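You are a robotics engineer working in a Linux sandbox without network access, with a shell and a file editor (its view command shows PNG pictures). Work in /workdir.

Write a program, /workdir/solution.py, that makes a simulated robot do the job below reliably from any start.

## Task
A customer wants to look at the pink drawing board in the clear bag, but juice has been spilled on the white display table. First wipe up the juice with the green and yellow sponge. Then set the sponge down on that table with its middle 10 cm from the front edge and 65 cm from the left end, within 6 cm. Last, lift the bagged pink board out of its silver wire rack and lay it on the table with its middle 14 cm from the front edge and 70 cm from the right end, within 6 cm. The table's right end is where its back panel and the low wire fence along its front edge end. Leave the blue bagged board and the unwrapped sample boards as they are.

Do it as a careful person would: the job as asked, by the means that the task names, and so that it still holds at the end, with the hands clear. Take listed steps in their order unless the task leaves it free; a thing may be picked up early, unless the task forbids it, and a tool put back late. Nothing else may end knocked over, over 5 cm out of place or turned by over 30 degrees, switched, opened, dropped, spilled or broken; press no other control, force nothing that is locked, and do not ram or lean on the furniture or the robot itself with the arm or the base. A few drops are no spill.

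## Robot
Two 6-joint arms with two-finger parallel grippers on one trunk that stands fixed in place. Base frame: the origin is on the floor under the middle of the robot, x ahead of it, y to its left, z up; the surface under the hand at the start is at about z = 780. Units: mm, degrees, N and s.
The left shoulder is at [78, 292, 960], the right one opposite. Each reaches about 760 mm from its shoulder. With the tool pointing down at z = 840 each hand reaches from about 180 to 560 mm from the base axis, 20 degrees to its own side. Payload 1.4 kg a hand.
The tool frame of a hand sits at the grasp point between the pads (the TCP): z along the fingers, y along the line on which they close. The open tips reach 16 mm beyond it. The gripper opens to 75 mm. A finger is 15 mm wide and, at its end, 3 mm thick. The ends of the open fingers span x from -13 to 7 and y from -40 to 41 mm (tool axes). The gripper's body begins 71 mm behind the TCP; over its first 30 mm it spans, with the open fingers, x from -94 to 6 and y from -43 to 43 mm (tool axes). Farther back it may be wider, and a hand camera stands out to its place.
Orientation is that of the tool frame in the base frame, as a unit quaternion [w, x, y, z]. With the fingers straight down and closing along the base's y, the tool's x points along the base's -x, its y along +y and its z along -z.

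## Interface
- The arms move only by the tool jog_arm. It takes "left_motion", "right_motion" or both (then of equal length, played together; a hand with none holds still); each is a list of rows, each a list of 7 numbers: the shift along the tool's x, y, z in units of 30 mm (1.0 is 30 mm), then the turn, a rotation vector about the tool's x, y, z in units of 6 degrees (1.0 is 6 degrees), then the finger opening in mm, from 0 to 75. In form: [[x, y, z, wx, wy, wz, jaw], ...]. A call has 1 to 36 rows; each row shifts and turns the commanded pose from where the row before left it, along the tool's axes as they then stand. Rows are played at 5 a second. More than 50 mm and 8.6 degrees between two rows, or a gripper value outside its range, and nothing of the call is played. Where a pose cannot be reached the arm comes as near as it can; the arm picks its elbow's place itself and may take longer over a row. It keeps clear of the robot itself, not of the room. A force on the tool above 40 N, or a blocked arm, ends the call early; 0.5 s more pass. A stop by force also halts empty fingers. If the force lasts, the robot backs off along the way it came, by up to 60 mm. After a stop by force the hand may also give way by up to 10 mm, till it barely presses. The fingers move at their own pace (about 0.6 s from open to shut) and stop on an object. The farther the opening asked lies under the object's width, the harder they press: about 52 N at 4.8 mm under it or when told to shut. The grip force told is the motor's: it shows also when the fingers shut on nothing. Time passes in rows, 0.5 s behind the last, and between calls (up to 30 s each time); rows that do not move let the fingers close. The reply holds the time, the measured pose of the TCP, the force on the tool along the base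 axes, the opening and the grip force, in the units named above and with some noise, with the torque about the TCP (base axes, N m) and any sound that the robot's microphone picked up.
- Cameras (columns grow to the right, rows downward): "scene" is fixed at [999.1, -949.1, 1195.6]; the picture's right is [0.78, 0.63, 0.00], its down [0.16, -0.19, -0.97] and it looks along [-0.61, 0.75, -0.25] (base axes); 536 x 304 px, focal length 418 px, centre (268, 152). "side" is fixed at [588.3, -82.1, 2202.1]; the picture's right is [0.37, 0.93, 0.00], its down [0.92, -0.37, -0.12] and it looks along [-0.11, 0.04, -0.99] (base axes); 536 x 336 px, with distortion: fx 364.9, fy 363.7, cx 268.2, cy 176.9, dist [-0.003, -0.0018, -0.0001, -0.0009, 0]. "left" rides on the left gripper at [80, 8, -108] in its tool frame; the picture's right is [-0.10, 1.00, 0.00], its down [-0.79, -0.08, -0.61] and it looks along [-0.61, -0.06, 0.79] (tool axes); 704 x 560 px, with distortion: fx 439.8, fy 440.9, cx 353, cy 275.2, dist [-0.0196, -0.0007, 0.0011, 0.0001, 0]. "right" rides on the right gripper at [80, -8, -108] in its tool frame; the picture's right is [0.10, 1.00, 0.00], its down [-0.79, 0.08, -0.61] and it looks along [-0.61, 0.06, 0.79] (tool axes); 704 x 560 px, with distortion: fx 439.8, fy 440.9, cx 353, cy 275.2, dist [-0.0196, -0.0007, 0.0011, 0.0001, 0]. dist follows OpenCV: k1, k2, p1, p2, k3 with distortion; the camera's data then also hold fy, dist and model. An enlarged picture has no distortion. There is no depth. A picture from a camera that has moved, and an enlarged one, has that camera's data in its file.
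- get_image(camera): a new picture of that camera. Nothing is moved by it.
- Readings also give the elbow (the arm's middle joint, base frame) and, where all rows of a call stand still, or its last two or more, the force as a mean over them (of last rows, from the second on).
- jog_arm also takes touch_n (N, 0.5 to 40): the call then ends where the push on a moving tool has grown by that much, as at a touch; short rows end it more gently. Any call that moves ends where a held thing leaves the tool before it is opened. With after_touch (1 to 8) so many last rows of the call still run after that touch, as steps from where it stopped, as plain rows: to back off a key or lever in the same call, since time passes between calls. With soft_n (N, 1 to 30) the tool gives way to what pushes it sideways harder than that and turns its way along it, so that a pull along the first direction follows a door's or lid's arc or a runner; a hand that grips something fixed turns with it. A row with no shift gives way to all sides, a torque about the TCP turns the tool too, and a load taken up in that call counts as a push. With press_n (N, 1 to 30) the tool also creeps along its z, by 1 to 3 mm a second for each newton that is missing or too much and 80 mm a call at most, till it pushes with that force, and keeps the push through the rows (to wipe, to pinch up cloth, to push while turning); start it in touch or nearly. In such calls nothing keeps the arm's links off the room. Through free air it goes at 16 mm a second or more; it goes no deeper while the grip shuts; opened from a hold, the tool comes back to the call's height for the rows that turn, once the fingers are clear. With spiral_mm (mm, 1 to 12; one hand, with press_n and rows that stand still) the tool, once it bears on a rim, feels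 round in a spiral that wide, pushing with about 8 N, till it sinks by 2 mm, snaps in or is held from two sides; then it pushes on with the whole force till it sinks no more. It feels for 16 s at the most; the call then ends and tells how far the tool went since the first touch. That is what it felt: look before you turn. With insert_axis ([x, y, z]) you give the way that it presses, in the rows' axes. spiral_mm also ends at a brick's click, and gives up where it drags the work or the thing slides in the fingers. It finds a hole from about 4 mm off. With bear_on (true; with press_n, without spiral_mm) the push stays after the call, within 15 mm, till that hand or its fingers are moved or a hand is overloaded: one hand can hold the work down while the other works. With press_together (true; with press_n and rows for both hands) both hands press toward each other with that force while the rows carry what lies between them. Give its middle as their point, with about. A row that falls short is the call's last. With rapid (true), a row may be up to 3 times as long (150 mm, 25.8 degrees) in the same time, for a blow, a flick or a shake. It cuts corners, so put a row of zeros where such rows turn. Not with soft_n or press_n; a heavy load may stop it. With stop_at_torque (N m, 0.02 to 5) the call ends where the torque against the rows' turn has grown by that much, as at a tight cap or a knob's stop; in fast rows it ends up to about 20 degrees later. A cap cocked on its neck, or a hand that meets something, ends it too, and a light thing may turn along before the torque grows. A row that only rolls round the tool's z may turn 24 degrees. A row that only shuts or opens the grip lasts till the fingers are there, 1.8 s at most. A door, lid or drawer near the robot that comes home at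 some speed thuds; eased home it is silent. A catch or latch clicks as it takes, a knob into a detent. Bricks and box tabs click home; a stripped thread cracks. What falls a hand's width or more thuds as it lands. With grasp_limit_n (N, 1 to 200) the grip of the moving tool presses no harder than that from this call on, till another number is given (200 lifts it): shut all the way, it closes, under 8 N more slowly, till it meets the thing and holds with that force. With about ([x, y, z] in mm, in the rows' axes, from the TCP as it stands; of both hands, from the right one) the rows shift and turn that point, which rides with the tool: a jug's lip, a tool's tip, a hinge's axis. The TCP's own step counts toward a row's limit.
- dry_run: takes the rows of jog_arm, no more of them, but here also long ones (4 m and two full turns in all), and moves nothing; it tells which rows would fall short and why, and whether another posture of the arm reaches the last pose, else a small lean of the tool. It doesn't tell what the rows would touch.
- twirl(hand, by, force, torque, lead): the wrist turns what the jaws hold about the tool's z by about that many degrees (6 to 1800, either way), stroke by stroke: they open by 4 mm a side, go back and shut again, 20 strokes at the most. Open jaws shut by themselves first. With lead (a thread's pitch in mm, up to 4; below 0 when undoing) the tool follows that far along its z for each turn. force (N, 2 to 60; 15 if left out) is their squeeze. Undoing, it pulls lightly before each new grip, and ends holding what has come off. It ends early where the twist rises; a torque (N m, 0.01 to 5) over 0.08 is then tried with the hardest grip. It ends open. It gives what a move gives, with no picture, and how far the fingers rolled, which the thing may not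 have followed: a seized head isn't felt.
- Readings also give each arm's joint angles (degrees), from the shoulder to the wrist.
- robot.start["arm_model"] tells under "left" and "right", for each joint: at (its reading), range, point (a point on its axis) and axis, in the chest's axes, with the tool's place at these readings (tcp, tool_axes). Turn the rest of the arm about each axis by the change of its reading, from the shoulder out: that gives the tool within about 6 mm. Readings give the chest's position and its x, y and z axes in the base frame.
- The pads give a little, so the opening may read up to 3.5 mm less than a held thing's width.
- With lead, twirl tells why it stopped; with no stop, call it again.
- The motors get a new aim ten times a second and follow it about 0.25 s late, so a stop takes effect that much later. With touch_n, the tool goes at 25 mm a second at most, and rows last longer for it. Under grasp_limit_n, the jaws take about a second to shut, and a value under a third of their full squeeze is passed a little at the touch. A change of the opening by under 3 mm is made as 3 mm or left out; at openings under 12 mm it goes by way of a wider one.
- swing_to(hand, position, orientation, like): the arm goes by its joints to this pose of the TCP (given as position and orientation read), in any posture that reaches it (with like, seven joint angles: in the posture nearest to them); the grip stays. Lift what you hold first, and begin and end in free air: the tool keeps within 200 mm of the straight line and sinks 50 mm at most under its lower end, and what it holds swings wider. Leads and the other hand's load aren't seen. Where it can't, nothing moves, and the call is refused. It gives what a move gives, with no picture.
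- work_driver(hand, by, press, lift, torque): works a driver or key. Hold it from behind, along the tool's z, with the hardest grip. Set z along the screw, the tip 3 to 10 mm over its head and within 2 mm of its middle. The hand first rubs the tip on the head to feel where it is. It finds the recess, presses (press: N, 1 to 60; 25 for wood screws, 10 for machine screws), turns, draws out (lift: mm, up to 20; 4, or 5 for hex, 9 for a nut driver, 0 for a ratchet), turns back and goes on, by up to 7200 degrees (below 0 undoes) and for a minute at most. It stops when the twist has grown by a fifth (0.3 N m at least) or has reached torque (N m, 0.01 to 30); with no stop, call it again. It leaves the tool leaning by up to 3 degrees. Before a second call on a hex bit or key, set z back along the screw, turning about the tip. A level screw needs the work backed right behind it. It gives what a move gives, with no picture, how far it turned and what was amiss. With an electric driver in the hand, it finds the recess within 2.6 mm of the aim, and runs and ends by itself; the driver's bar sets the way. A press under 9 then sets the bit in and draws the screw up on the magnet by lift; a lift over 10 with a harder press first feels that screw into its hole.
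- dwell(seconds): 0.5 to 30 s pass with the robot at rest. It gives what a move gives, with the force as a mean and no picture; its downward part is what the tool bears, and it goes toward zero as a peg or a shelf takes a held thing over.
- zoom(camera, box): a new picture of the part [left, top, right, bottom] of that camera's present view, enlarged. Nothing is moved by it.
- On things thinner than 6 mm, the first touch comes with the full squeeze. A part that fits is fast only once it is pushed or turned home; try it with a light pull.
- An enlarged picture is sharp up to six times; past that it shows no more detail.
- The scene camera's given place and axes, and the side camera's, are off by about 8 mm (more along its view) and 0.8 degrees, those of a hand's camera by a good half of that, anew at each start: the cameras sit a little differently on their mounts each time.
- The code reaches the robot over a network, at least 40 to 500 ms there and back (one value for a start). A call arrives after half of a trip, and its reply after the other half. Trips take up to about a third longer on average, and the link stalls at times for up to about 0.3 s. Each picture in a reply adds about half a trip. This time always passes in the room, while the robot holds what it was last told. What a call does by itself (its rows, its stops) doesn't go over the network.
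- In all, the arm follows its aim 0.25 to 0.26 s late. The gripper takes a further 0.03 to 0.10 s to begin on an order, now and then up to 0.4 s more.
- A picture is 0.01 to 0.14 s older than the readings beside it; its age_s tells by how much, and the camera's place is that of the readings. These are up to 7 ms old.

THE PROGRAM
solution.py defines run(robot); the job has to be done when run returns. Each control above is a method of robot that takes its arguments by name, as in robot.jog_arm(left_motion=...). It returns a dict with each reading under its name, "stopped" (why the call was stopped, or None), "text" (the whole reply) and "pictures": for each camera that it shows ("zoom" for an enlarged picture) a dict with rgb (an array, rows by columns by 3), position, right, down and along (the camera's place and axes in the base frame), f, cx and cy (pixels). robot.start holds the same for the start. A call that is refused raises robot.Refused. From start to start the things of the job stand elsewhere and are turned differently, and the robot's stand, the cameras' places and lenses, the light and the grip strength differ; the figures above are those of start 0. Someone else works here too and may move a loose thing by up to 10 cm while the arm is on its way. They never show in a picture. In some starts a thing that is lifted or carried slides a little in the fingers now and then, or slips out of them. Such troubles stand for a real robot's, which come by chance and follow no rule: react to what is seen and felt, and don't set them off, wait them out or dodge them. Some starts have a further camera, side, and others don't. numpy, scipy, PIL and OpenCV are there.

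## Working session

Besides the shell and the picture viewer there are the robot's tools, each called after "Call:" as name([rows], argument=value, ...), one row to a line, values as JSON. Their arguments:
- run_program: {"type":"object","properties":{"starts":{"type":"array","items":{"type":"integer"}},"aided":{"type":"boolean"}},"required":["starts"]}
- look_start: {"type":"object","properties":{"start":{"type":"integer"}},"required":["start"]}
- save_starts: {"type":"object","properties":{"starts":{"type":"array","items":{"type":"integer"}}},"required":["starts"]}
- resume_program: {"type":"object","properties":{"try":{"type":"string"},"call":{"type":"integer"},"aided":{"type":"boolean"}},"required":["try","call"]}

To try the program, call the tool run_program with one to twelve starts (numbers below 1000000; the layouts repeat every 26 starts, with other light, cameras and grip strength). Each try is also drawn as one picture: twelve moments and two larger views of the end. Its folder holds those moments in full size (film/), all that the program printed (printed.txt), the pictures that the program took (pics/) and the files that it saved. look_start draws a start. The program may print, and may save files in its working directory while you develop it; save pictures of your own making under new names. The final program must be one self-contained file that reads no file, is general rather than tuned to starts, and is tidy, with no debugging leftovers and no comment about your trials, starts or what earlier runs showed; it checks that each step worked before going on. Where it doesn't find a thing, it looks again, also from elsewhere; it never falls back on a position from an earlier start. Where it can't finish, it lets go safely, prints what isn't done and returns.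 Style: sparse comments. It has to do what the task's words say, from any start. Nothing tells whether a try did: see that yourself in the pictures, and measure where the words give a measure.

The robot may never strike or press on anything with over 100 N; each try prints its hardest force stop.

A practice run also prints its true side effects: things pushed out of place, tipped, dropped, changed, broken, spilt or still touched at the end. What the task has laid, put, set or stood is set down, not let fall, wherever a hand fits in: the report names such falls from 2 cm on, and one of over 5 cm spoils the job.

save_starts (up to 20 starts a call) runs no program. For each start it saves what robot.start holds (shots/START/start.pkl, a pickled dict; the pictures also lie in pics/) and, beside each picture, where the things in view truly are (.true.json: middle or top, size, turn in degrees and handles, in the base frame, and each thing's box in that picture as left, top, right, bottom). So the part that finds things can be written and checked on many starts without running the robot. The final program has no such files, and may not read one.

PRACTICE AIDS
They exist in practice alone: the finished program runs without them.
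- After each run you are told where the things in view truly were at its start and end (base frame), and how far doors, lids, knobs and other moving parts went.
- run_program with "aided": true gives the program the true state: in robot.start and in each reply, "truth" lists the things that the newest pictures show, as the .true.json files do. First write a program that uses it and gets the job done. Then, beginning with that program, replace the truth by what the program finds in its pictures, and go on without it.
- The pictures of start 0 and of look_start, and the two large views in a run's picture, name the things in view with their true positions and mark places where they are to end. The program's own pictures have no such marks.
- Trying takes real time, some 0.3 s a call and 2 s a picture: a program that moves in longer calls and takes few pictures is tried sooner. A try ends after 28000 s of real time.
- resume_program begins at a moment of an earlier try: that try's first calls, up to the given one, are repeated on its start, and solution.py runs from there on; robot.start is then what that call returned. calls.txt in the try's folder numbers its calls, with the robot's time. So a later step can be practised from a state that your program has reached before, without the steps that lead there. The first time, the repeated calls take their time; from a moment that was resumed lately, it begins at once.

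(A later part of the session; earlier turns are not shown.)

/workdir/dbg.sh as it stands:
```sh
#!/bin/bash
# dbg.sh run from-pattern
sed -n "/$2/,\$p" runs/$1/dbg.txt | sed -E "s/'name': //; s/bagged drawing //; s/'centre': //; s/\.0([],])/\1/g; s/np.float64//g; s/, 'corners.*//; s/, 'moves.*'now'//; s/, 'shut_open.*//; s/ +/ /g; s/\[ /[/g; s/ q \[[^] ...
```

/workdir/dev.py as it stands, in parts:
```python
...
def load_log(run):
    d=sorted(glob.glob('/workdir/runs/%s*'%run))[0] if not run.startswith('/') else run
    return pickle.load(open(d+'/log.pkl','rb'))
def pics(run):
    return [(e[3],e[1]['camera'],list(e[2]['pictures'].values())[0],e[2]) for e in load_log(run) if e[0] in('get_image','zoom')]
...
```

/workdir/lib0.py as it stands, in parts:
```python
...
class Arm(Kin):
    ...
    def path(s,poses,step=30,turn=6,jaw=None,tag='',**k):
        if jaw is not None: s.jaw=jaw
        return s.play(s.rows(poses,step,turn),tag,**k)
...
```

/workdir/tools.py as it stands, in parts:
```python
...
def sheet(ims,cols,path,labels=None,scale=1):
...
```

Call:
run_program(starts=[1,2,3,5,7,8,9,10,11,12,14,15], aided=true)

```text
start 1: the program ran to its end; ended at 133 s after 73 calls; force stops 0; side effects: sponge is still touched; picture: runs/014_start1/film.png
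truly, at the start (base frame, mm): sponge middle [478.0, 265.0, 796.0]; display table front top [585.0, 400.0, 780.0], turned -90.0 degrees; bagged drawing board middle [468.0, -422.0, 908.0], turned -90.0 degrees
truly, at the end (base frame, mm): sponge middle [573.0, 244.0, 818.0]; display table front top [585.0, 400.0, 780.0], turned -90.0 degrees; bagged drawing board middle [468.0, -422.0, 908.0], turned -90.0 degrees; eraser slider middle [739.0, 445.0, 810.0], slid to 0.0 (shut 0.0, open 250.0); sample drawing board middle [871.0, 320.0, 795.0], turned -90.0 degrees; magnet pen middle [860.0, 143.0, 805.0], turned 0.0 degrees; leaf picture middle [393.0, 220.0, 534.0], turned -90.0 degrees; round magnet stamp middle [807.0, 503.0, 807.0], turned 90.0 degrees; small gift box lid middle [820.0, -25.0, 848.0], turned -86.0 degrees; small gift box middle [820.0, -25.0, 819.0], turned -86.0 degrees; square magnet stamp middle [855.0, 507.0, 807.0], turned 90.0 degrees; triangle magnet stamp middle [903.0, 503.0, 807.0], turned 90.0 degrees
truly, parts that move: header card turns from 0 (shut) to 90 (open) degrees: 14.2 at the start, 14.2 to 14.2 on the way, 14.2 at the end; eraser slider slides from 0 (shut) to 250 (open) mm: 0 at the start, 0 to 0 on the way, 0 at the end
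elf.sponge_at(x, low[1] - 35, -20),
    ~~~~~~~~~~~~~~^^^^^^^^^^^^^^^^^^^^^^^^^^^^^^^^^^^^^^^^^^^^^^^^^^^^^^^^^^^^^^^^^^^^^^^^^^^
                   self.sponge_at(x, low[1] - 35, 30), step=15)
                   ^^^^^^^^^^^^^^^^^^^^^^^^^^^^^^^^^^^^^^^^^^^^
  File "solution.py", line 230, in move
    self.expect_free(self.play(self.plan(goals, step, angle), **options))
                               ~~~~~~~~~^^^^^^^^^^^^^^^^^^^^
  File "solution.py", line 224, in plan
    raise Trouble("a pose is out of the %s arm's reach" % self.side)
<run_path>.Trouble: a pose is out of the left arm's reach

start 2: the program ran to its end; ended at 187 s after 113 calls; force stops 0; side effects: none; picture: runs/014_start2/film.png
truly, at the start (base frame, mm): sponge middle [558.0, 373.0, 796.0]; display table front top [585.0, 400.0, 780.0], turned -90.0 degrees; bagged drawing board middle [468.0, -422.0, 908.0], turned -90.0 degrees
truly, at the end (base frame, mm): sponge middle [552.0, 452.0, 796.0]; display table front top [585.0, 400.0, 780.0], turned -90.0 degrees; bagged drawing board middle [579.0, 41.0, 798.0], turned 93.0 degrees
truly, parts that move: header card turns from 0 (shut) to 90 (open) degrees: 14.2 at the start, -77.5 to 14.2 on the way, 0.8 at the end; eraser slider slides from 0 (shut) to 250 (open) mm: 0 at the start, 0 to 0 on the way, 0 at the end; doodle pad slider slides from 0 (shut) to 126 (open) mm: 0 at the start, 0 to 0 on the way, 0 at the end; eighth counting bead slides from 0 (shut) to 49 (open) mm: 0 at the start, 0 to 0 on the way, 0 at the end; seventh counting bead slides from 0 (shut) to 49 (open) mm: 0 at the start, 0 to 0 on the way, 0 at the end; sixth counting bead slides from 0 (shut) to 49 (open) mm: 0 at the start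, 0 to 0 on the way, 0 at the end

start 3: the program ran to its end; ended at 0 s after 0 calls; force stops 0; side effects: sponge was laid on the spill, not wiped over it; picture: runs/014_start3/film.png
truly, at the start (base frame, mm): sponge middle [435.0, 353.0, 796.0]; display table front top [535.0, 450.0, 780.0], turned -90.0 degrees; bagged drawing board middle [418.0, -372.0, 908.0], turned -90.0 degrees; three-hoop board rack middle [583.0, -416.0, 864.0], turned -90.0 degrees; small gift box lid middle [770.0, 25.0, 848.0], turned -86.0 degrees; small gift box middle [770.0, 25.0, 819.0], turned -86.0 degrees; carded letter set middle [406.0, -58.0, 524.0], turned -90.0 degrees; carded letter set middle [393.0, -54.0, 524.0], turned -90.0 degrees; carded letter set middle [381.0, -50.0, 524.0], turned -90.0 degrees; carded letter set middle [368.0, -58.0, 524.0], turned -90.0 degrees; carded letter set middle [356.0, -54.0, 524.0], turned -90.0 degrees; carded letter set middle [343.0, -50.0, 524.0], turned -90.0 degrees; header card middle [421.0, -624.0, 922.0], turned to 14.2 degrees (shut 0.0, open 90.0)
truly, at the end (base frame, mm): sponge middle [435.0, 353.0, 796.0]; display table front top [535.0, 450.0, 780.0], turned -90.0 degrees; bagged drawing board middle [418.0, -372.0, 908.0], turned -90.0 degrees; three-hoop board rack middle [583.0, -416.0, 864.0], turned -90.0 degrees; small gift box lid middle [770.0, 25.0, 848.0], turned -86.0 degrees; small gift box middle [770.0, 25.0, 819.0], turned -86.0 degrees; carded letter set middle [406.0, -58.0, 524.0], turned -90.0 degrees; carded letter set middle [393.0, -54.0, 524.0], turned -90.0 degrees; carded letter set middle [381.0, -50.0, 524.0], turned -90.0 degrees; carded letter set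 middle [368.0, -58.0, 524.0], turned -90.0 degrees; carded letter set middle [356.0, -54.0, 524.0], turned -90.0 degrees; carded letter set middle [343.0, -50.0, 524.0], turned -90.0 degrees; header card middle [421.0, -624.0, 922.0], turned to 14.2 degrees (shut 0.0, open 90.0)
truly, parts that move: header card turns from 0 (shut) to 90 (open) degrees: 14.2 at the start, 14.2 to 14.2 on the way, 14.2 at the end
^^^^^^^^^^
  File "solution.py", line 608, in raise_hand
    arm.move(shift(40, 0, 60) @ place @ leaning(0, 15), shift(20, 0, 240) @ place @ leaning(0, 35))
    ~~~~~~~~^^^^^^^^^^^^^^^^^^^^^^^^^^^^^^^^^^^^^^^^^^^^^^^^^^^^^^^^^^^^^^^^^^^^^^^^^^^^^^^^^^^^^^^
  File "solution.py", line 230, in move
    self.expect_free(self.play(self.plan(goals, step, angle), **options))
                               ~~~~~~~~~^^^^^^^^^^^^^^^^^^^^
  File "solution.py", line 224, in plan
    raise Trouble("a pose is out of the %s arm's reach" % self.side)
<run_path>.Trouble: a pose is out of the right arm's reach

start 5: the program ran to its end; ended at 186 s after 112 calls; force stops 0; side effects: none; picture: runs/014_start5/film.png
truly, at the start (base frame, mm): sponge middle [484.0, 380.0, 796.0]; display table front top [535.0, 400.0, 780.0], turned -90.0 degrees; bagged drawing board middle [418.0, -422.0, 908.0], turned -90.0 degrees; three-hoop board rack middle [583.0, -466.0, 864.0], turned -90.0 degrees; small gift box lid middle [770.0, -25.0, 848.0], turned -86.0 degrees; header card middle [421.0, -674.0, 922.0], turned to 14.2 degrees (shut 0.0, open 90.0); small gift box middle [770.0, -25.0, 819.0], turned -86.0 degrees; carded letter set middle [381.0, -100.0, 524.0], turned -90.0 degrees; carded letter set middle [368.0, -108.0, 524.0], turned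 -90.0 degrees; carded letter set middle [356.0, -104.0, 524.0], turned -90.0 degrees; carded letter set middle [343.0, -100.0, 524.0], turned -90.0 degrees
truly, at the end (base frame, mm): sponge middle [501.0, 447.0, 796.0]; display table front top [535.0, 400.0, 780.0], turned -90.0 degrees; bagged drawing board middle [530.0, 38.0, 798.0], turned 94.0 degrees
truly, parts that move: header card turns from 0 (shut) to 90 (open) degrees: 14.2 at the start, -63.3 to 14.2 on the way, 0.8 at the end; eraser slider slides from 0 (shut) to 250 (open) mm: 0 at the start, 0 to 0 on the way, 0 at the end; doodle pad slider slides from 0 (shut) to 126 (open) mm: 0 at the start, 0 to 0 on the way, 0 at the end; eighth counting bead slides from 0 (shut) to 49 (open) mm: 0 at the start, 0 to 0 on the way, 0 at the end

start 7: the program ran to its end; ended at 0 s after 0 calls; force stops 0; side effects: sponge was laid on the spill, not wiped over it; picture: runs/014_start7/film.png
truly, at the start (base frame, mm): sponge middle [476.0, 465.0, 796.0]; display table front top [535.0, 450.0, 780.0], turned -90.0 degrees; bagged drawing board middle [419.0, -380.0, 908.0], turned -90.0 degrees; three-hoop board rack middle [585.0, -416.0, 864.0], turned -89.0 degrees; small gift box lid middle [770.0, 25.0, 848.0], turned -86.0 degrees; small gift box middle [770.0, 25.0, 819.0], turned -86.0 degrees; carded letter set middle [406.0, -58.0, 524.0], turned -90.0 degrees; carded letter set middle [393.0, -54.0, 524.0], turned -90.0 degrees; carded letter set middle [381.0, -50.0, 524.0], turned -90.0 degrees; carded letter set middle [368.0, -58.0, 524.0], turned -90.0 degrees; carded letter set middle [356.0, -54.0, 524.0], turned -90.0 degrees; carded letter set middle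 [343.0, -50.0, 524.0], turned -90.0 degrees; header card middle [425.0, -632.0, 921.0], turned to 13.8 degrees (shut 0.0, open 90.0)
truly, at the end (base frame, mm): sponge middle [476.0, 465.0, 796.0]; display table front top [535.0, 450.0, 780.0], turned -90.0 degrees; bagged drawing board middle [419.0, -380.0, 908.0], turned -90.0 degrees; three-hoop board rack middle [585.0, -416.0, 864.0], turned -89.0 degrees; small gift box lid middle [770.0, 25.0, 848.0], turned -86.0 degrees; small gift box middle [770.0, 25.0, 819.0], turned -86.0 degrees; carded letter set middle [406.0, -58.0, 524.0], turned -90.0 degrees; carded letter set middle [393.0, -54.0, 524.0], turned -90.0 degrees; carded letter set middle [381.0, -50.0, 524.0], turned -90.0 degrees; carded letter set middle [368.0, -58.0, 524.0], turned -90.0 degrees; carded letter set middle [356.0, -54.0, 524.0], turned -90.0 degrees; carded letter set middle [343.0, -50.0, 524.0], turned -90.0 degrees; header card middle [425.0, -632.0, 921.0], turned to 13.8 degrees (shut 0.0, open 90.0)
truly, parts that move: header card turns from 0 (shut) to 90 (open) degrees: 13.8 at the start, 13.8 to 13.8 on the way, 13.8 at the end
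^^^^^^^^^^
  File "solution.py", line 608, in raise_hand
    arm.move(shift(40, 0, 60) @ place @ leaning(0, 15), shift(20, 0, 240) @ place @ leaning(0, 35))
    ~~~~~~~~^^^^^^^^^^^^^^^^^^^^^^^^^^^^^^^^^^^^^^^^^^^^^^^^^^^^^^^^^^^^^^^^^^^^^^^^^^^^^^^^^^^^^^^
  File "solution.py", line 230, in move
    self.expect_free(self.play(self.plan(goals, step, angle), **options))
                               ~~~~~~~~~^^^^^^^^^^^^^^^^^^^^
  File "solution.py", line 224, in plan
    raise Trouble("a pose is out of the %s arm's reach" % self.side)
<run_path>.Trouble: a pose is out of the right arm's reach

start 8: the program ran to its end; ended at 228 s after 143 calls; force stops 0; side effects: none; picture: runs/014_start8/film.png
truly, at the start (base frame, mm): sponge middle [442.0, 285.0, 796.0]; display table front top [535.0, 400.0, 780.0], turned -90.0 degrees; bagged drawing board middle [418.0, -422.0, 908.0], turned -90.0 degrees
truly, at the end (base frame, mm): sponge middle [509.0, 470.0, 796.0]; display table front top [535.0, 400.0, 780.0], turned -90.0 degrees; bagged drawing board middle [529.0, 60.0, 798.0], turned 96.0 degrees
truly, parts that move: header card turns from 0 (shut) to 90 (open) degrees: 14.2 at the start, -75.8 to 37.7 on the way, 0.8 at the end; eraser slider slides from 0 (shut) to 250 (open) mm: 0 at the start, 0 to 0 on the way, 0 at the end; doodle pad slider slides from 0 (shut) to 126 (open) mm: 0 at the start, 0 to 0 on the way, 0 at the end

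start 9: the program ran to its end; ended at 200 s after 114 calls; force stops 0; side effects: none; picture: runs/014_start9/film.png
truly, at the start (base frame, mm): sponge middle [436.0, 346.0, 796.0]; display table front top [535.0, 450.0, 780.0], turned -90.0 degrees; bagged drawing board middle [418.0, -372.0, 908.0], turned -90.0 degrees; three-hoop board rack middle [583.0, -416.0, 864.0], turned -90.0 degrees; small gift box lid middle [770.0, 25.0, 848.0], turned -86.0 degrees; small gift box middle [770.0, 25.0, 819.0], turned -86.0 degrees; carded letter set middle [406.0, -58.0, 524.0], turned -90.0 degrees; carded letter set middle [393.0, -54.0, 524.0], turned -90.0 degrees; carded letter set middle [381.0, -50.0, 524.0], turned -90.0 degrees; carded letter set middle [368.0, -58.0, 524.0], turned -90.0 degrees; carded letter set middle [356.0, -54.0, 524.0], turned -90.0 degrees; carded letter set middle [343.0, -50.0, 524.0], turned -90.0 degrees; header card middle [421.0, -624.0, 922.0], turned to 14.2 degrees (shut 0.0, open 90.0)
truly, at the end (base frame, mm): sponge middle [499.0, 501.0, 796.0]; display table front top [535.0, 450.0, 780.0], turned -90.0 degrees; bagged drawing board middle [531.0, 86.0, 798.0], turned 93.0 degrees
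truly, parts that move: header card turns from 0 (shut) to 90 (open) degrees: 14.2 at the start, -66 to 16.4 on the way, 0.8 at the end; eraser slider slides from 0 (shut) to 250 (open) mm: 0 at the start, 0 to 0 on the way, 0 at the end; doodle pad slider slides from 0 (shut) to 126 (open) mm: 0 at the start, 0 to 0 on the way, 0 at the end

start 10: the program ran to its end; ended at 148 s after 84 calls; force stops 0; side effects: board front on the floor; board front was dropped, not set down; picture: runs/014_start10/film.png
truly, at the start (base frame, mm): sponge middle [489.0, 256.0, 796.0]; display table front top [535.0, 400.0, 780.0], turned -90.0 degrees; bagged drawing board middle [418.0, -422.0, 908.0], turned -90.0 degrees
truly, at the end (base frame, mm): sponge middle [505.0, 450.0, 796.0]; display table front top [535.0, 400.0, 780.0], turned -90.0 degrees; bagged drawing board middle [117.0, -302.0, 347.0], turned 0.0 degrees
truly, parts that move: header card turns from 0 (shut) to 90 (open) degrees: 14.2 at the start, -33.6 to 15.4 on the way, -33.6 at the end; eraser slider slides from 0 (shut) to 250 (open) mm: 0 at the start, 0 to 0 on the way, 0 at the end; doodle pad slider slides from 0 (shut) to 126 (open) mm: 0 at the start, 0 to 0 on the way, 0 at the end; eighth counting bead slides from 0 (shut) to 49 (open) mm: 0 at the start, 0 to 0 on the way, 0 at the end
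 line 867, in run
    job.lay_board()
    ~~~~~~~~~~~~~^^
  File "solution.py", line 853, in lay_board
    self.lower_board()
    ~~~~~~~~~~~~~~~~^^
  File "solution.py", line 805, in lower_board
    arm.swing(TURNING_OVER, step=25, angle=5)
    ~~~~~~~~~^^^^^^^^^^^^^^^^^^^^^^^^^^^^^^^^
  File "solution.py", line 240, in swing
    self.expect_free(self.play(postures + [way[-1]]))
    ~~~~~~~~~~~~~~~~^^^^^^^^^^^^^^^^^^^^^^^^^^^^^^^^^
  File "solution.py", line 257, in expect_free
    raise Slipped("the %s hand lost what it held" % self.side)
<run_path>.Slipped: the right hand lost what it held

start 11: the program ran to its end; ended at 0 s after 0 calls; force stops 0; side effects: sponge was laid on the spill, not wiped over it; picture: runs/014_start11/film.png
truly, at the start (base frame, mm): sponge middle [438.0, 474.0, 796.0]; display table front top [535.0, 450.0, 780.0], turned -90.0 degrees; bagged drawing board middle [418.0, -372.0, 908.0], turned -90.0 degrees; three-hoop board rack middle [583.0, -416.0, 864.0], turned -90.0 degrees; small gift box lid middle [770.0, 25.0, 848.0], turned -86.0 degrees; small gift box middle [770.0, 25.0, 819.0], turned -86.0 degrees; carded letter set middle [406.0, -58.0, 524.0], turned -90.0 degrees; carded letter set middle [393.0, -54.0, 524.0], turned -90.0 degrees; carded letter set middle [381.0, -50.0, 524.0], turned -90.0 degrees; carded letter set middle [368.0, -58.0, 524.0], turned -90.0 degrees; carded letter set middle [356.0, -54.0, 524.0], turned -90.0 degrees; carded letter set middle [343.0, -50.0, 524.0], turned -90.0 degrees; header card middle [421.0, -624.0, 922.0], turned to 14.2 degrees (shut 0.0, open 90.0)
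truly, at the end (base frame, mm): sponge middle [438.0, 474.0, 796.0]; display table front top [535.0, 450.0, 780.0], turned -90.0 degrees; bagged drawing board middle [418.0, -372.0, 908.0], turned -90.0 degrees; three-hoop board rack middle [583.0, -416.0, 864.0], turned -90.0 degrees; small gift box lid middle [770.0, 25.0, 848.0], turned -86.0 degrees; small gift box middle [770.0, 25.0, 819.0], turned -86.0 degrees; carded letter set middle [406.0, -58.0, 524.0], turned -90.0 degrees; carded letter set middle [393.0, -54.0, 524.0], turned -90.0 degrees; carded letter set middle [381.0, -50.0, 524.0], turned -90.0 degrees; carded letter set middle [368.0, -58.0, 524.0], turned -90.0 degrees; carded letter set middle [356.0, -54.0, 524.0], turned -90.0 degrees; carded letter set middle [343.0, -50.0, 524.0], turned -90.0 degrees; header card middle [421.0, -624.0, 922.0], turned to 14.2 degrees (shut 0.0, open 90.0)
truly, parts that move: header card turns from 0 (shut) to 90 (open) degrees: 14.2 at the start, 14.2 to 14.2 on the way, 14.2 at the end
^^^^^^^^^^
  File "solution.py", line 608, in raise_hand
    arm.move(shift(40, 0, 60) @ place @ leaning(0, 15), shift(20, 0, 240) @ place @ leaning(0, 35))
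    ~~~~~~~~^^^^^^^^^^^^^^^^^^^^^^^^^^^^^^^^^^^^^^^^^^^^^^^^^^^^^^^^^^^^^^^^^^^^^^^^^^^^^^^^^^^^^^^
  File "solution.py", line 230, in move
    self.expect_free(self.play(self.plan(goals, step, angle), **options))
                               ~~~~~~~~~^^^^^^^^^^^^^^^^^^^^
  File "solution.py", line 224, in plan
    raise Trouble("a pose is out of the %s arm's reach" % self.side)
<run_path>.Trouble: a pose is out of the right arm's reach

start 12: the program ran to its end; ended at 0 s after 0 calls; force stops 0; side effects: sponge was laid on the spill, not wiped over it; picture: runs/014_start12/film.png
truly, at the start (base frame, mm): sponge middle [484.0, 416.0, 796.0]; display table front top [535.0, 450.0, 780.0], turned -90.0 degrees; bagged drawing board middle [418.0, -372.0, 908.0], turned -90.0 degrees; three-hoop board rack middle [583.0, -416.0, 864.0], turned -90.0 degrees; small gift box lid middle [770.0, 25.0, 848.0], turned -86.0 degrees; small gift box middle [770.0, 25.0, 819.0], turned -86.0 degrees; carded letter set middle [406.0, -58.0, 524.0], turned -90.0 degrees; carded letter set middle [393.0, -54.0, 524.0], turned -90.0 degrees; carded letter set middle [381.0, -50.0, 524.0], turned -90.0 degrees; carded letter set middle [368.0, -58.0, 524.0], turned -90.0 degrees; carded letter set middle [356.0, -54.0, 524.0], turned -90.0 degrees; header card middle [421.0, -624.0, 922.0], turned to 14.2 degrees (shut 0.0, open 90.0); carded letter set middle [343.0, -50.0, 524.0], turned -90.0 degrees
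truly, at the end (base frame, mm): sponge middle [484.0, 416.0, 796.0]; display table front top [535.0, 450.0, 780.0], turned -90.0 degrees; bagged drawing board middle [418.0, -372.0, 908.0], turned -90.0 degrees; three-hoop board rack middle [583.0, -416.0, 864.0], turned -90.0 degrees; small gift box lid middle [770.0, 25.0, 848.0], turned -86.0 degrees; small gift box middle [770.0, 25.0, 819.0], turned -86.0 degrees; carded letter set middle [406.0, -58.0, 524.0], turned -90.0 degrees; carded letter set middle [393.0, -54.0, 524.0], turned -90.0 degrees; carded letter set middle [381.0, -50.0, 524.0], turned -90.0 degrees; carded letter set middle [368.0, -58.0, 524.0], turned -90.0 degrees; carded letter set middle [356.0, -54.0, 524.0], turned -90.0 degrees; header card middle [421.0, -624.0, 922.0], turned to 14.2 degrees (shut 0.0, open 90.0); carded letter set middle [343.0, -50.0, 524.0], turned -90.0 degrees
truly, parts that move: header card turns from 0 (shut) to 90 (open) degrees: 14.2 at the start, 14.2 to 14.2 on the way, 14.2 at the end
^^^^^^^^^^
  File "solution.py", line 608, in raise_hand
    arm.move(shift(40, 0, 60) @ place @ leaning(0, 15), shift(20, 0, 240) @ place @ leaning(0, 35))
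    ~~~~~~~~^^^^^^^^^^^^^^^^^^^^^^^^^^^^^^^^^^^^^^^^^^^^^^^^^^^^^^^^^^^^^^^^^^^^^^^^^^^^^^^^^^^^^^^
  File "solution.py", line 230, in move
    self.expect_free(self.play(self.plan(goals, step, angle), **options))
                               ~~~~~~~~~^^^^^^^^^^^^^^^^^^^^
  File "solution.py", line 224, in plan
    raise Trouble("a pose is out of the %s arm's reach" % self.side)
<run_path>.Trouble: a pose is out of the right arm's reach

start 14: the program ran to its end; ended at 99 s after 57 calls; force stops 0; side effects: sponge is still touched; picture: runs/014_start14/film.png
truly, at the start (base frame, mm): sponge middle [506.0, 294.0, 796.0]; display table front top [585.0, 350.0, 780.0], turned -90.0 degrees; bagged drawing board middle [468.0, -472.0, 908.0], turned -90.0 degrees
truly, at the end (base frame, mm): sponge middle [574.0, 194.0, 815.0]; display table front top [585.0, 350.0, 780.0], turned -90.0 degrees; bagged drawing board middle [468.0, -472.0, 908.0], turned -90.0 degrees; sample drawing board middle [870.0, 270.0, 795.0], turned -90.0 degrees; magnet pen middle [860.0, 93.0, 805.0], turned 0.0 degrees; leaf picture middle [424.0, 160.0, 534.0], turned -90.0 degrees; leaf picture middle [409.0, 165.0, 534.0], turned -90.0 degrees; leaf picture middle [393.0, 170.0, 534.0], turned -90.0 degrees; small gift box lid middle [820.0, -75.0, 848.0], turned -86.0 degrees; small gift box middle [820.0, -75.0, 819.0], turned -86.0 degrees; square magnet stamp middle [855.0, 457.0, 807.0], turned 90.0 degrees; triangle magnet stamp middle [903.0, 453.0, 807.0], turned 90.0 degrees
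truly, parts that move: header card turns from 0 (shut) to 90 (open) degrees: 14.2 at the start, 14.2 to 14.2 on the way, 14.2 at the end; eraser slider slides from 0 (shut) to 250 (open) mm: 0 at the start, 0 to 0 on the way, 0 at the end
elf.sponge_at(x, low[1] - 35, -20),
    ~~~~~~~~~~~~~~^^^^^^^^^^^^^^^^^^^^^^^^^^^^^^^^^^^^^^^^^^^^^^^^^^^^^^^^^^^^^^^^^^^^^^^^^^^
                   self.sponge_at(x, low[1] - 35, 30), step=15)
                   ^^^^^^^^^^^^^^^^^^^^^^^^^^^^^^^^^^^^^^^^^^^^
  File "solution.py", line 230, in move
    self.expect_free(self.play(self.plan(goals, step, angle), **options))
                               ~~~~~~~~~^^^^^^^^^^^^^^^^^^^^
  File "solution.py", line 224, in plan
    raise Trouble("a pose is out of the %s arm's reach" % self.side)
<run_path>.Trouble: a pose is out of the left arm's reach

start 15: the program ran to its end; ended at 327 s after 180 calls; force stops 0; side effects: none; picture: runs/014_start15/film.png
truly, at the start (base frame, mm): sponge middle [437.0, 287.0, 796.0]; display table front top [535.0, 400.0, 780.0], turned -90.0 degrees; bagged drawing board middle [418.0, -422.0, 908.0], turned -90.0 degrees
truly, at the end (base frame, mm): sponge middle [507.0, 451.0, 796.0]; display table front top [535.0, 400.0, 780.0], turned -90.0 degrees; bagged drawing board middle [531.0, 39.0, 798.0], turned 94.0 degrees
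truly, parts that move: header card turns from 0 (shut) to 90 (open) degrees: 14.2 at the start, -73.1 to 33.8 on the way, 0.8 at the end; eraser slider slides from 0 (shut) to 250 (open) mm: 0 at the start, 0 to 0 on the way, 0 at the end; red car's rear wheels turns from 0 (shut) to 360 (open) degrees: -0 at the start, -0 to -0 on the way, -0 at the end; doodle pad slider slides from 0 (shut) to 126 (open) mm: 0 at the start, 0 to 0 on the way, 0 at the end
```

```bash
cd /workdir && ./dbg.sh 014_start10 "grasp_limit_n': 200" 260 | grep -a '^\['; echo; grep -a -h "text\|SLIP" runs/014_start{8,15,1,14}/dbg.txt | cut -c1-200; tail -5 runs/014_start10/calls.txt | cut -c1-200; python - <<'E'
import sys; sys.path.insert(0,'/workdir')
from dev import *
L=load_log('014_start10'); e=L[-1]; print(e[2]['text'][:900])
P=[p for p in pics('014_start10') if p[0]>=74]
from PIL import Image
F=[np.array(Image.open(f).convert('RGB')) for f in sorted(glob.glob('runs/014_start10/film/*'))[-3:]]
sheet([cv2.resize(p[2]['rgb'],(528,420)) for p in P[-3:]]+F,3,'view/a.png',None,0.8)
E
```

```text
[77] right play 3 {'grasp_limit_n': 200} p [-42.2 -428.1 221.3] err [-1.1 -1.1 2.6 0.1 -0.2 0.1] F [-1.2 0.6 0.6] w 35.4 
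[78] right play 6 p [-35.5 -417.8 264.7] err [-0.8 -30.4 12.1 6.5 0.1 1.6] F [-1. 0.7 -7.5] w 36.0 
[79] truth {'board', [407, -413, 925], 'yaw': -90, 'tilt': 116, 'foot_top_z': [783, 1067]}
[79] truth {'three-hoop board rack', [574, -464, 864], 'yaw': -90, 'tilt': 0, 'foot_top_z': [780, 949]}
[80] right play 7 p [-32.6 -394.5 366. ] err [-2.4 -30.1 9.6 6.8 -0.2 1.5] F [-2.3 2.3 -9. ] w 33.4 
[81] truth {'board', [445, -392, 1034], 'yaw': -92, 'tilt': 133, 'foot_top_z': [914, 1154]}
[81] truth {'three-hoop board rack', [574, -464, 864], 'yaw': -90, 'tilt': 0, 'foot_top_z': [780, 949]}
[82] right play 5 p [-51.2 -377.2 424. ] err [-5.1 -34.7 9.9 8.6 -1.3 3.3] F [3.5 -0.4 1.6] w 33.4 
[83] truth {'board', [450, -375, 1119], 'yaw': -93, 'tilt': 147, 'foot_top_z': [1017, 1220]}
[83] truth {'three-hoop board rack', [574, -464, 864], 'yaw': -90, 'tilt': 0, 'foot_top_z': [780, 949]}
[84] text ['heard: thud, thud', 'stopped in row 19 (right hand): the held thing left the tool; the commanded pose is now the measured one']
[84] right play 19 p [16.9 -209.5 505.7] err [6.1 -4.9 -3.7 0.1 1.7 0.8] F [-0.4 -0.4 -0.5] w 0.0 stopped in row 19 (right hand): the held thing left the tool; the commanded pose is now the measured one
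[84] Traceback (most recent call last):
[84] cpu 3.539717073

[65] SLIPPED sponge
[72] SLIPPED sponge
[86] SLIPPED sponge
[102] SLIPPED sponge
[53] SLIPPED sponge
80 141.5 s jog_arm
81 141.6 s get_image
82 143.3 s jog_arm
83 143.5 s get_image
84 148.2 s jog_arm
clock: 148.2
left_position: [342.2, 170.4, 1301.2]
left_orientation: [0.246, 0.845, 0.28, 0.384]
left_ft_force: [0.3, 0.3, 0.6]
left_moment: [0.01, 0.01, 0.0]
left_width: 75.0
left_gripper_force: 0.1
left_joint angles: [44.6, -10.3, 0.0, 60.3, 79.9, 114.1, -110.2]
left_elbow: [41.3, 319.1, 1219.9]
right_position: [398.3, -217.1, 1279.4]
right_orientation: [0.578, 0.012, 0.814, 0.053]
right_ft_force: [-0.4, -0.4, -0.5]
right_moment: [-0.01, 0.0, 0.0]
right_width: 0.0
right_gripper_force: 46.1
right_joint angles: [18.9, -12.5, 0.0, 70.1, 52.0, 103.7, 10.9]
right_elbow: [25.1, -312.0, 1218.1]
right joints allow a turn about the tool's z of: [110.0, -130.0]
chest position: [0.0, -0.2, 959.9]
chest axes: [[1.0, 0.0, 0.0], [0.0, 1.0, 0.0], [0.0, 0.0, 1.0]]
heard: thud, thud
stopped in row 19 (right hand): the held thing left the tool; the commanded pose is now the measured one
```

View /workdir/view/a.png

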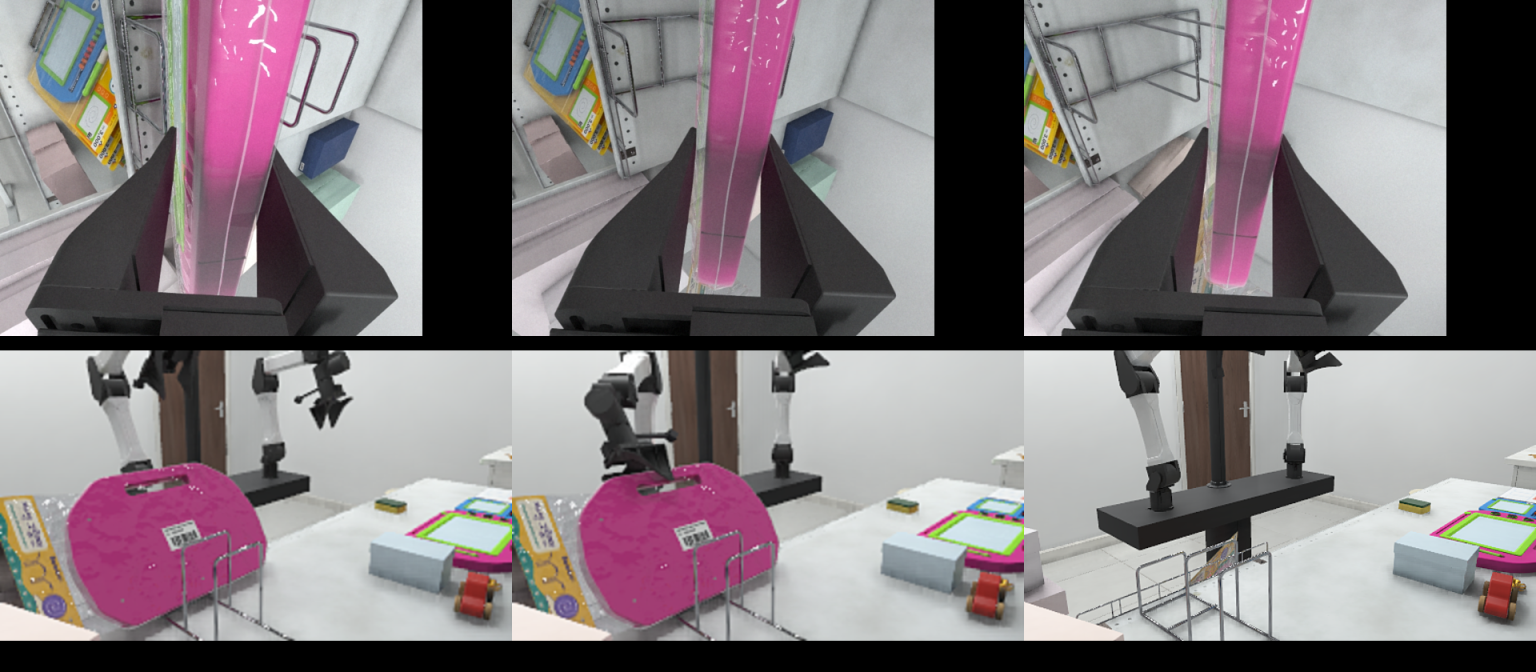

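```bash
cd /workdir && grep -a -c SLIPPED runs/014_*/dbg.txt | grep -v ':0'; ./dbg.sh 014_start15 "spill" 150 | grep -a '^\[' | sed -E 's/ err \[[^]]*\]//; s/left play //' | awk -F'[][]' '$2>=47 && $2<=104' | grep -av "sponge \[" | cut -c1-75 | paste - - | column -t -s$'\t' | head -40
```

```text
runs/014_start1/dbg.txt:1
runs/014_start15/dbg.txt:3
runs/014_start8/dbg.txt:1bash: column: command not found
```

```bash
cd /workdir && for r in 014_start15 014_start8 014_start1; do echo $r; ./dbg.sh $r "spill" 150 | grep -a '^\[' | sed -E 's/ err \[[^]]*\]//; s/left play //; s/ F \[[^]]*\]//; s/\.[0-9]//g; s/\{.grasp[^}]*\}/GRIP/' | awk -F'[][]' '$2>=42 && $2<=(r=="014_start15"?118:68)' r=$r | grep -av "sponge \[\|right play" | sed "s/truth {'sponge',/T/" | tr '\n' ';' | cut -c1-2600; echo; done
```

```text
014_start15
[53] spill [82. 110. 0.] [152. 188. 0.];[54] 1 p [-87. 297 298] w 74 ;[56] 5 p [13 262 132] w 74 ;[57] T [437, 287, 796];[58] 5 p [32. 272 71] w 74 ;[59] 1 p [28 273 66] w 74 ;[60] T [437, 287, 796];[61] 4 p [39 283 25] w 74 ;[62] 3 GRIP p [40 283 24] w 25 ;[63] 3 p [40 284 25] w 23 ;[64] 3 p [33 285. 45] w 21 ;[65] 7 p [85 238 57] w 32 ;[66] 19 p [83 79 44] w 21 ;[67] 6 p [97 237 50] w 21 ;[68] 19 p [97 81. 44] w 21 ;[69] 6 p [113. 237 51] w 21 ;[70] 19 p [110 80 44] w 21 ;[71] 6 p [124 238 49] w 20 ;[72] 19 p [125 80 50] w 7 ;[72] SLIPPED sponge;[73] 3 p [125 79 50] w 74 ;[74] 4 p [128 76 146] w 74 ;[75] 9 p [-85 299 297. ] w 74 ;[77] 9 p [82 60 131] w 74 ;[78] T [521, 67, 796];[79] 5 p [106 57 74] w 74 ;[80] 1 p [108 57 67] w 74 ;[81] T [521, 67, 796];[82] 4 p [122 63 27] w 74 ;[83] 3 GRIP p [122 63 26] w 22 ;[84] 3 p [122 64. 27] w 21 ;[85] 3 p [116 67 37. ] w 20 ;[86] 6 p [88. 235 54] w 7 ;[86] SLIPPED sponge;[87] 3 p [87 236 53] w 74 ;[88] 3 p [85 236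 139] w 74 ;[89] 6 p [-83 298 298] w 74 ;[91] 6 p [51 212 135] w 74 ;[92] T [483, 219, 796];[93] 5 p [72 212 73] w 74 ;[94] 1 p [69 214 65. ] w 74 ;[95] 1 p [70 214 63] w 74 ;[96] 1 p [69 215 64] w 74 ;[97] T [483, 219, 796];[98] 4 p [84. 220 26] w 74 ;[99] 3 GRIP p [89 219 30] w 21 ;[100] 3 p [89 219 30] w 19 ;[101] 2 p [83 220 48] w 10 ;[102] 2 p [84 237 51] w 2 ;[102] SLIPPED sponge;[103] 3 p [85 237 52. ] w 74 ;[104] 4 p [83 237. 138] w 74 ;[105] 6 p [-84 298 296] w 74 ;[107] 6 p [45 213 135. ] w 74 ;[108] T [478, 218, 796];[109] 5 p [67 212. 73] w 74 ;[110] 1 p [66 213 67] w 74 ;[111] T [478, 218, 796];[112] 4 p [76 217 21] w 74 ;[113] 3 GRIP p [79 216. 24] w 25 ;[114] 3 p [79 216 24] w 23 ;[115] 3 p [74. 216 43] w 22 ;[116] 2 p [80 236 47. ] w 22 ;[117] 19 p [86 79. 46] w 22 ;[118] 6 p [100 236 51] w 22 ;

014_start8
[53] spill [80. 114. 0.] [150. 192. 0.];[54] 1 p [-80 300 297] w 75 ;[56] 8 p [26 316 133] w 75 ;[57] T [442, 285, 796];[58] 5 p [40 301 72] w 75 ;[59] 1 p [38 301 65] w 75 ;[60] T [442, 285, 796];[61] 3 p [46 287 24] w 75 ;[62] 3 GRIP p [47 287 25. ] w 25 ;[63] 3 p [48 287 26. ] w 22 ;[64] 3 p [39 288 45. ] w 19 ;[65] 9 p [84 242 57] w 5 ;[65] SLIPPED sponge;[66] 3 p [85. 241 57] w 74 ;[67] 4 p [83 241 138] w 74 ;[68] 6 p [-79 302 294] w 74 ;

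014_start1
[42] 12 p [25 226 133] w 75 ;[43] T [478, 265, 796];[44] 5 p [32 241 73] w 75 ;[45] 1 p [27 245 66. ] w 75 ;[46] 1 p [29 246 64] w 75 ;[47] 1 p [29 247 64] w 75 ;[48] T [478, 265, 796];[49] 4 p [36. 262 28] w 75 ;[50] 3 GRIP p [35 263 28. ] w 24 ;[51] 3 p [35 262 29] w 22 ;[52] 2 p [28 265 45] w 19 ;[53] 15 p [85 240. 59] w 3 ;[53] SLIPPED sponge;[54] 3 p [85 240 59] w 74 ;[55] 4 p [83 240 134] w 74 ;[56] 7 p [-130 295 304] w 74 ;[58] 7 p [43 225 130] w 74 ;[59] T [531, 228, 796];[60] 5 p [70 221 73] w 74 ;[61] 1 p [68 223 68] w 74 ;[62] T [531, 228, 796];[63] 3 p [79. 226 22. ] w 74 ;[64] 3 GRIP p [83 226 24] w 25 ;[65] 3 p [83 226 24] w 24 ;[66] 3 p [77 228 40] w 23 ;[67] 2 p [82 239 49] w 23 ;[68] 19 p [80 81 42] w 23 ;
```

```bash
cd /workdir && grep -a -h "calibrated\|ends\|phases" runs/014_start8/dbg.txt | sed -E 's/ +/ /g' | cut -c1-260; echo; for r in runs/013* runs/014*; do echo $r $(grep -a -h "calibrated\|ends" $r/dbg.txt | sed -E 's/^\[[0-9]+\] //; s/calibrated cost ([0-9.]+).*/c\1/; s/ +/ /g; s/(left|right) //' | tr '\n' ' '); done; grep -a -h unreachable runs/014*/dbg.txt; ./dbg.sh 014_start8 "spill" 120 | grep -a "sponge \[\|truth {'sponge\|board \[\|truth {'board\|held" | tail -22 | sed -E 's/ axes.*misfit//; s/, .foot.*//' | cut -c1-70 | paste - -
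```

```text
[22] phases [ 8. 0.6 -0.1 -4.9 1.8 -0.3 -1.8] front [411.7 -13.7 11.4]
[22] right calibrated cost 70.0 [ 0.2 2.2 0.7 -6.8 -0.7 2.3 -1.8 1.9 -2.2 0.1 0.3 -0.3 411.7 -14.2 10.7] tips [-2.3 0.7 -4.3 1.3] [(16, 4.1), (21, 0.8), (17, 1.2), (12, 1.3), (29, 1.6), (15, 1.0), (19, 1.1)]
[22] right ends [-680.4 -673.3]
[37] phases [ 4.7 1.4 0.3 -0.7 -3.8 -1.4] front [375. -3.9 5.6]
[37] left calibrated cost 74.7 [ -0.4 2.5 -0.7 4.5 -0.4 -0.4 2.1 1.9 0.3 0.1 -0.1 0.7 373.9 -3.8 5.8] tips [ 7.4 2.2 5.2 -1.2] [(15, 1.4), (23, 2.3), (21, 1.6), (19, 4.3), (17, 1.7), (25, 1.5)]
[51] phases [ 5.8 2.5 0.4 -0.4 -3.4 -1.3 6. 2.7 -1.1 -1.3 -3.7 -3.3] front [375.8 -4.6 5.1]
[51] left calibrated cost 132.1 [ -0.4 2.7 -1.1 4.7 -0.4 -0.4 2.4 2.3 0.5 0.1 -0.2 0.7 374.2 -4.1 5.4] tips [ 7. 1.2 4.9 -2. ] [(15, 1.4), (23, 1.9), (21, 2.1), (19, 4.5), (17, 2.2), (25, 1.9), (14, 1.0), (26, 1.5), (12, 0.5), (24, 3.7), (18, 3.4), (17, 1.0)]
[51] left ends [1102.8 1105.3 1106. ]

runs/013_start0 c12.3 ends [-691.5 -689. ] c32.7 ends [1106.3 1107.3]
runs/013_start4 c20.5 ends [-750. -746.] c26.1 ends [1051. 1051.4]
runs/014_start1 c27.2 ends [-698.2 -695.2] c30.3 ends [1095.3 1096.2]
runs/014_start10 c32.8 ends [-685.9 -682.8] c18.7 ends [1100.2 1102.3]
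runs/014_start11
runs/014_start12
runs/014_start14 c15.4 ends [-741.2 -737.8] c33.4 ends [1046.7 1046.8]
runs/014_start15 c40.0 ends [-694.9 -692.2] c51.0 ends [1101.9] c110.2 ends [1103. 1103.2 1104.7]
runs/014_start2 c44.8 ends [-699.2 -698.1] c20.7 ends [1098.4 1100. ]
runs/014_start3
runs/014_start5 c14.0 ends [-695.8 -692.1] c19.3 ends [1097.5 1098.3]
runs/014_start7
runs/014_start8 c70.0 ends [-680.4 -673.3] c74.7 c132.1 ends [1102.8 1105.3 1106. ]
runs/014_start9 c13.7 ends [-648. -645.4] c27.9 ends [1147.7 1149.9]
[73] unreachable [127.   77.   42.5] [23.9 78.  13.7 70.9 97.1 15.9] -99.0
[0] unreachable [ 505.1 -196.5  347.7] [15.  40.9 13.8 91.3 98.5 12.4] -99.0
[0] unreachable [ 505.9 -195.6  348. ] [15.1 40.4 14.8 90.7 98.6 12.5] -99.0
[57] unreachable [127.   25.   17.5] [29.7 80.1 14.2 63.5 98.8 20. ] -99.0
[0] unreachable [ 504.9 -196.5  348.5] [15.  40.8 13.7 91.3 98.5 12.4] -99.0
[0] unreachable [ 505.8 -196.1  348.1] [15.  39.7 16.2 90.  98.6 12.4] -99.0
[100] truth {'board', [418, -422, 908], 'yaw': -90, 'tilt': 128	[103] board [28.9 -421.5 126.9] 0.7 score 0.64
[103] truth {'board', [418, -422, 908], 'yaw': -90, 'tilt': 128	[107] truth {'board', [419, -411, 949], 'yaw': -91, 'tilt': 127
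[109] truth {'board', [425, -386, 1054], 'yaw': -91, 'tilt': 130	[111] truth {'board', [425, -367, 1135], 'yaw': -92, 'tilt': 144
[113] truth {'board', [481, -194, 1191], 'yaw': -5, 'tilt': 94	[116] board [108. 31.9 100.1] 4.7 score 0.48
[118] board [98.5 28.5 126.3] 4.7 score 0.4	[120] board [92.7 29.4 161.7] 2.9 score 0.72
[120] truth {'board', [484, 29, 939], 'yaw': 83, 'tilt': 25	[120] held [-5.8 5. -2.6 0.3 -10.9 -0.2]
[125] truth {'board', [500, 56, 801], 'yaw': 94, 'tilt': 1	[130] board [102.8 59. 30.5] 1.0 score 0.93
[130] truth {'board', [500, 56, 798], 'yaw': 94, 'tilt': 0	[136] board [123.2 62. 28.1] 1.3 score 0.88
[136] truth {'board', [520, 59, 798], 'yaw': 95, 'tilt': 0	[139] board [131.8 63.1 27.1] 1.3 score 0.88
[139] truth {'board', [529, 60, 798], 'yaw': 96, 'tilt': 0	[143] board [132.2 63.1 27.2] 1.3 score 0.88
[143] truth {'sponge', [509, 470, 796]	[143] truth {'board', [529, 60, 798], 'yaw': 96, 'tilt': 0
```

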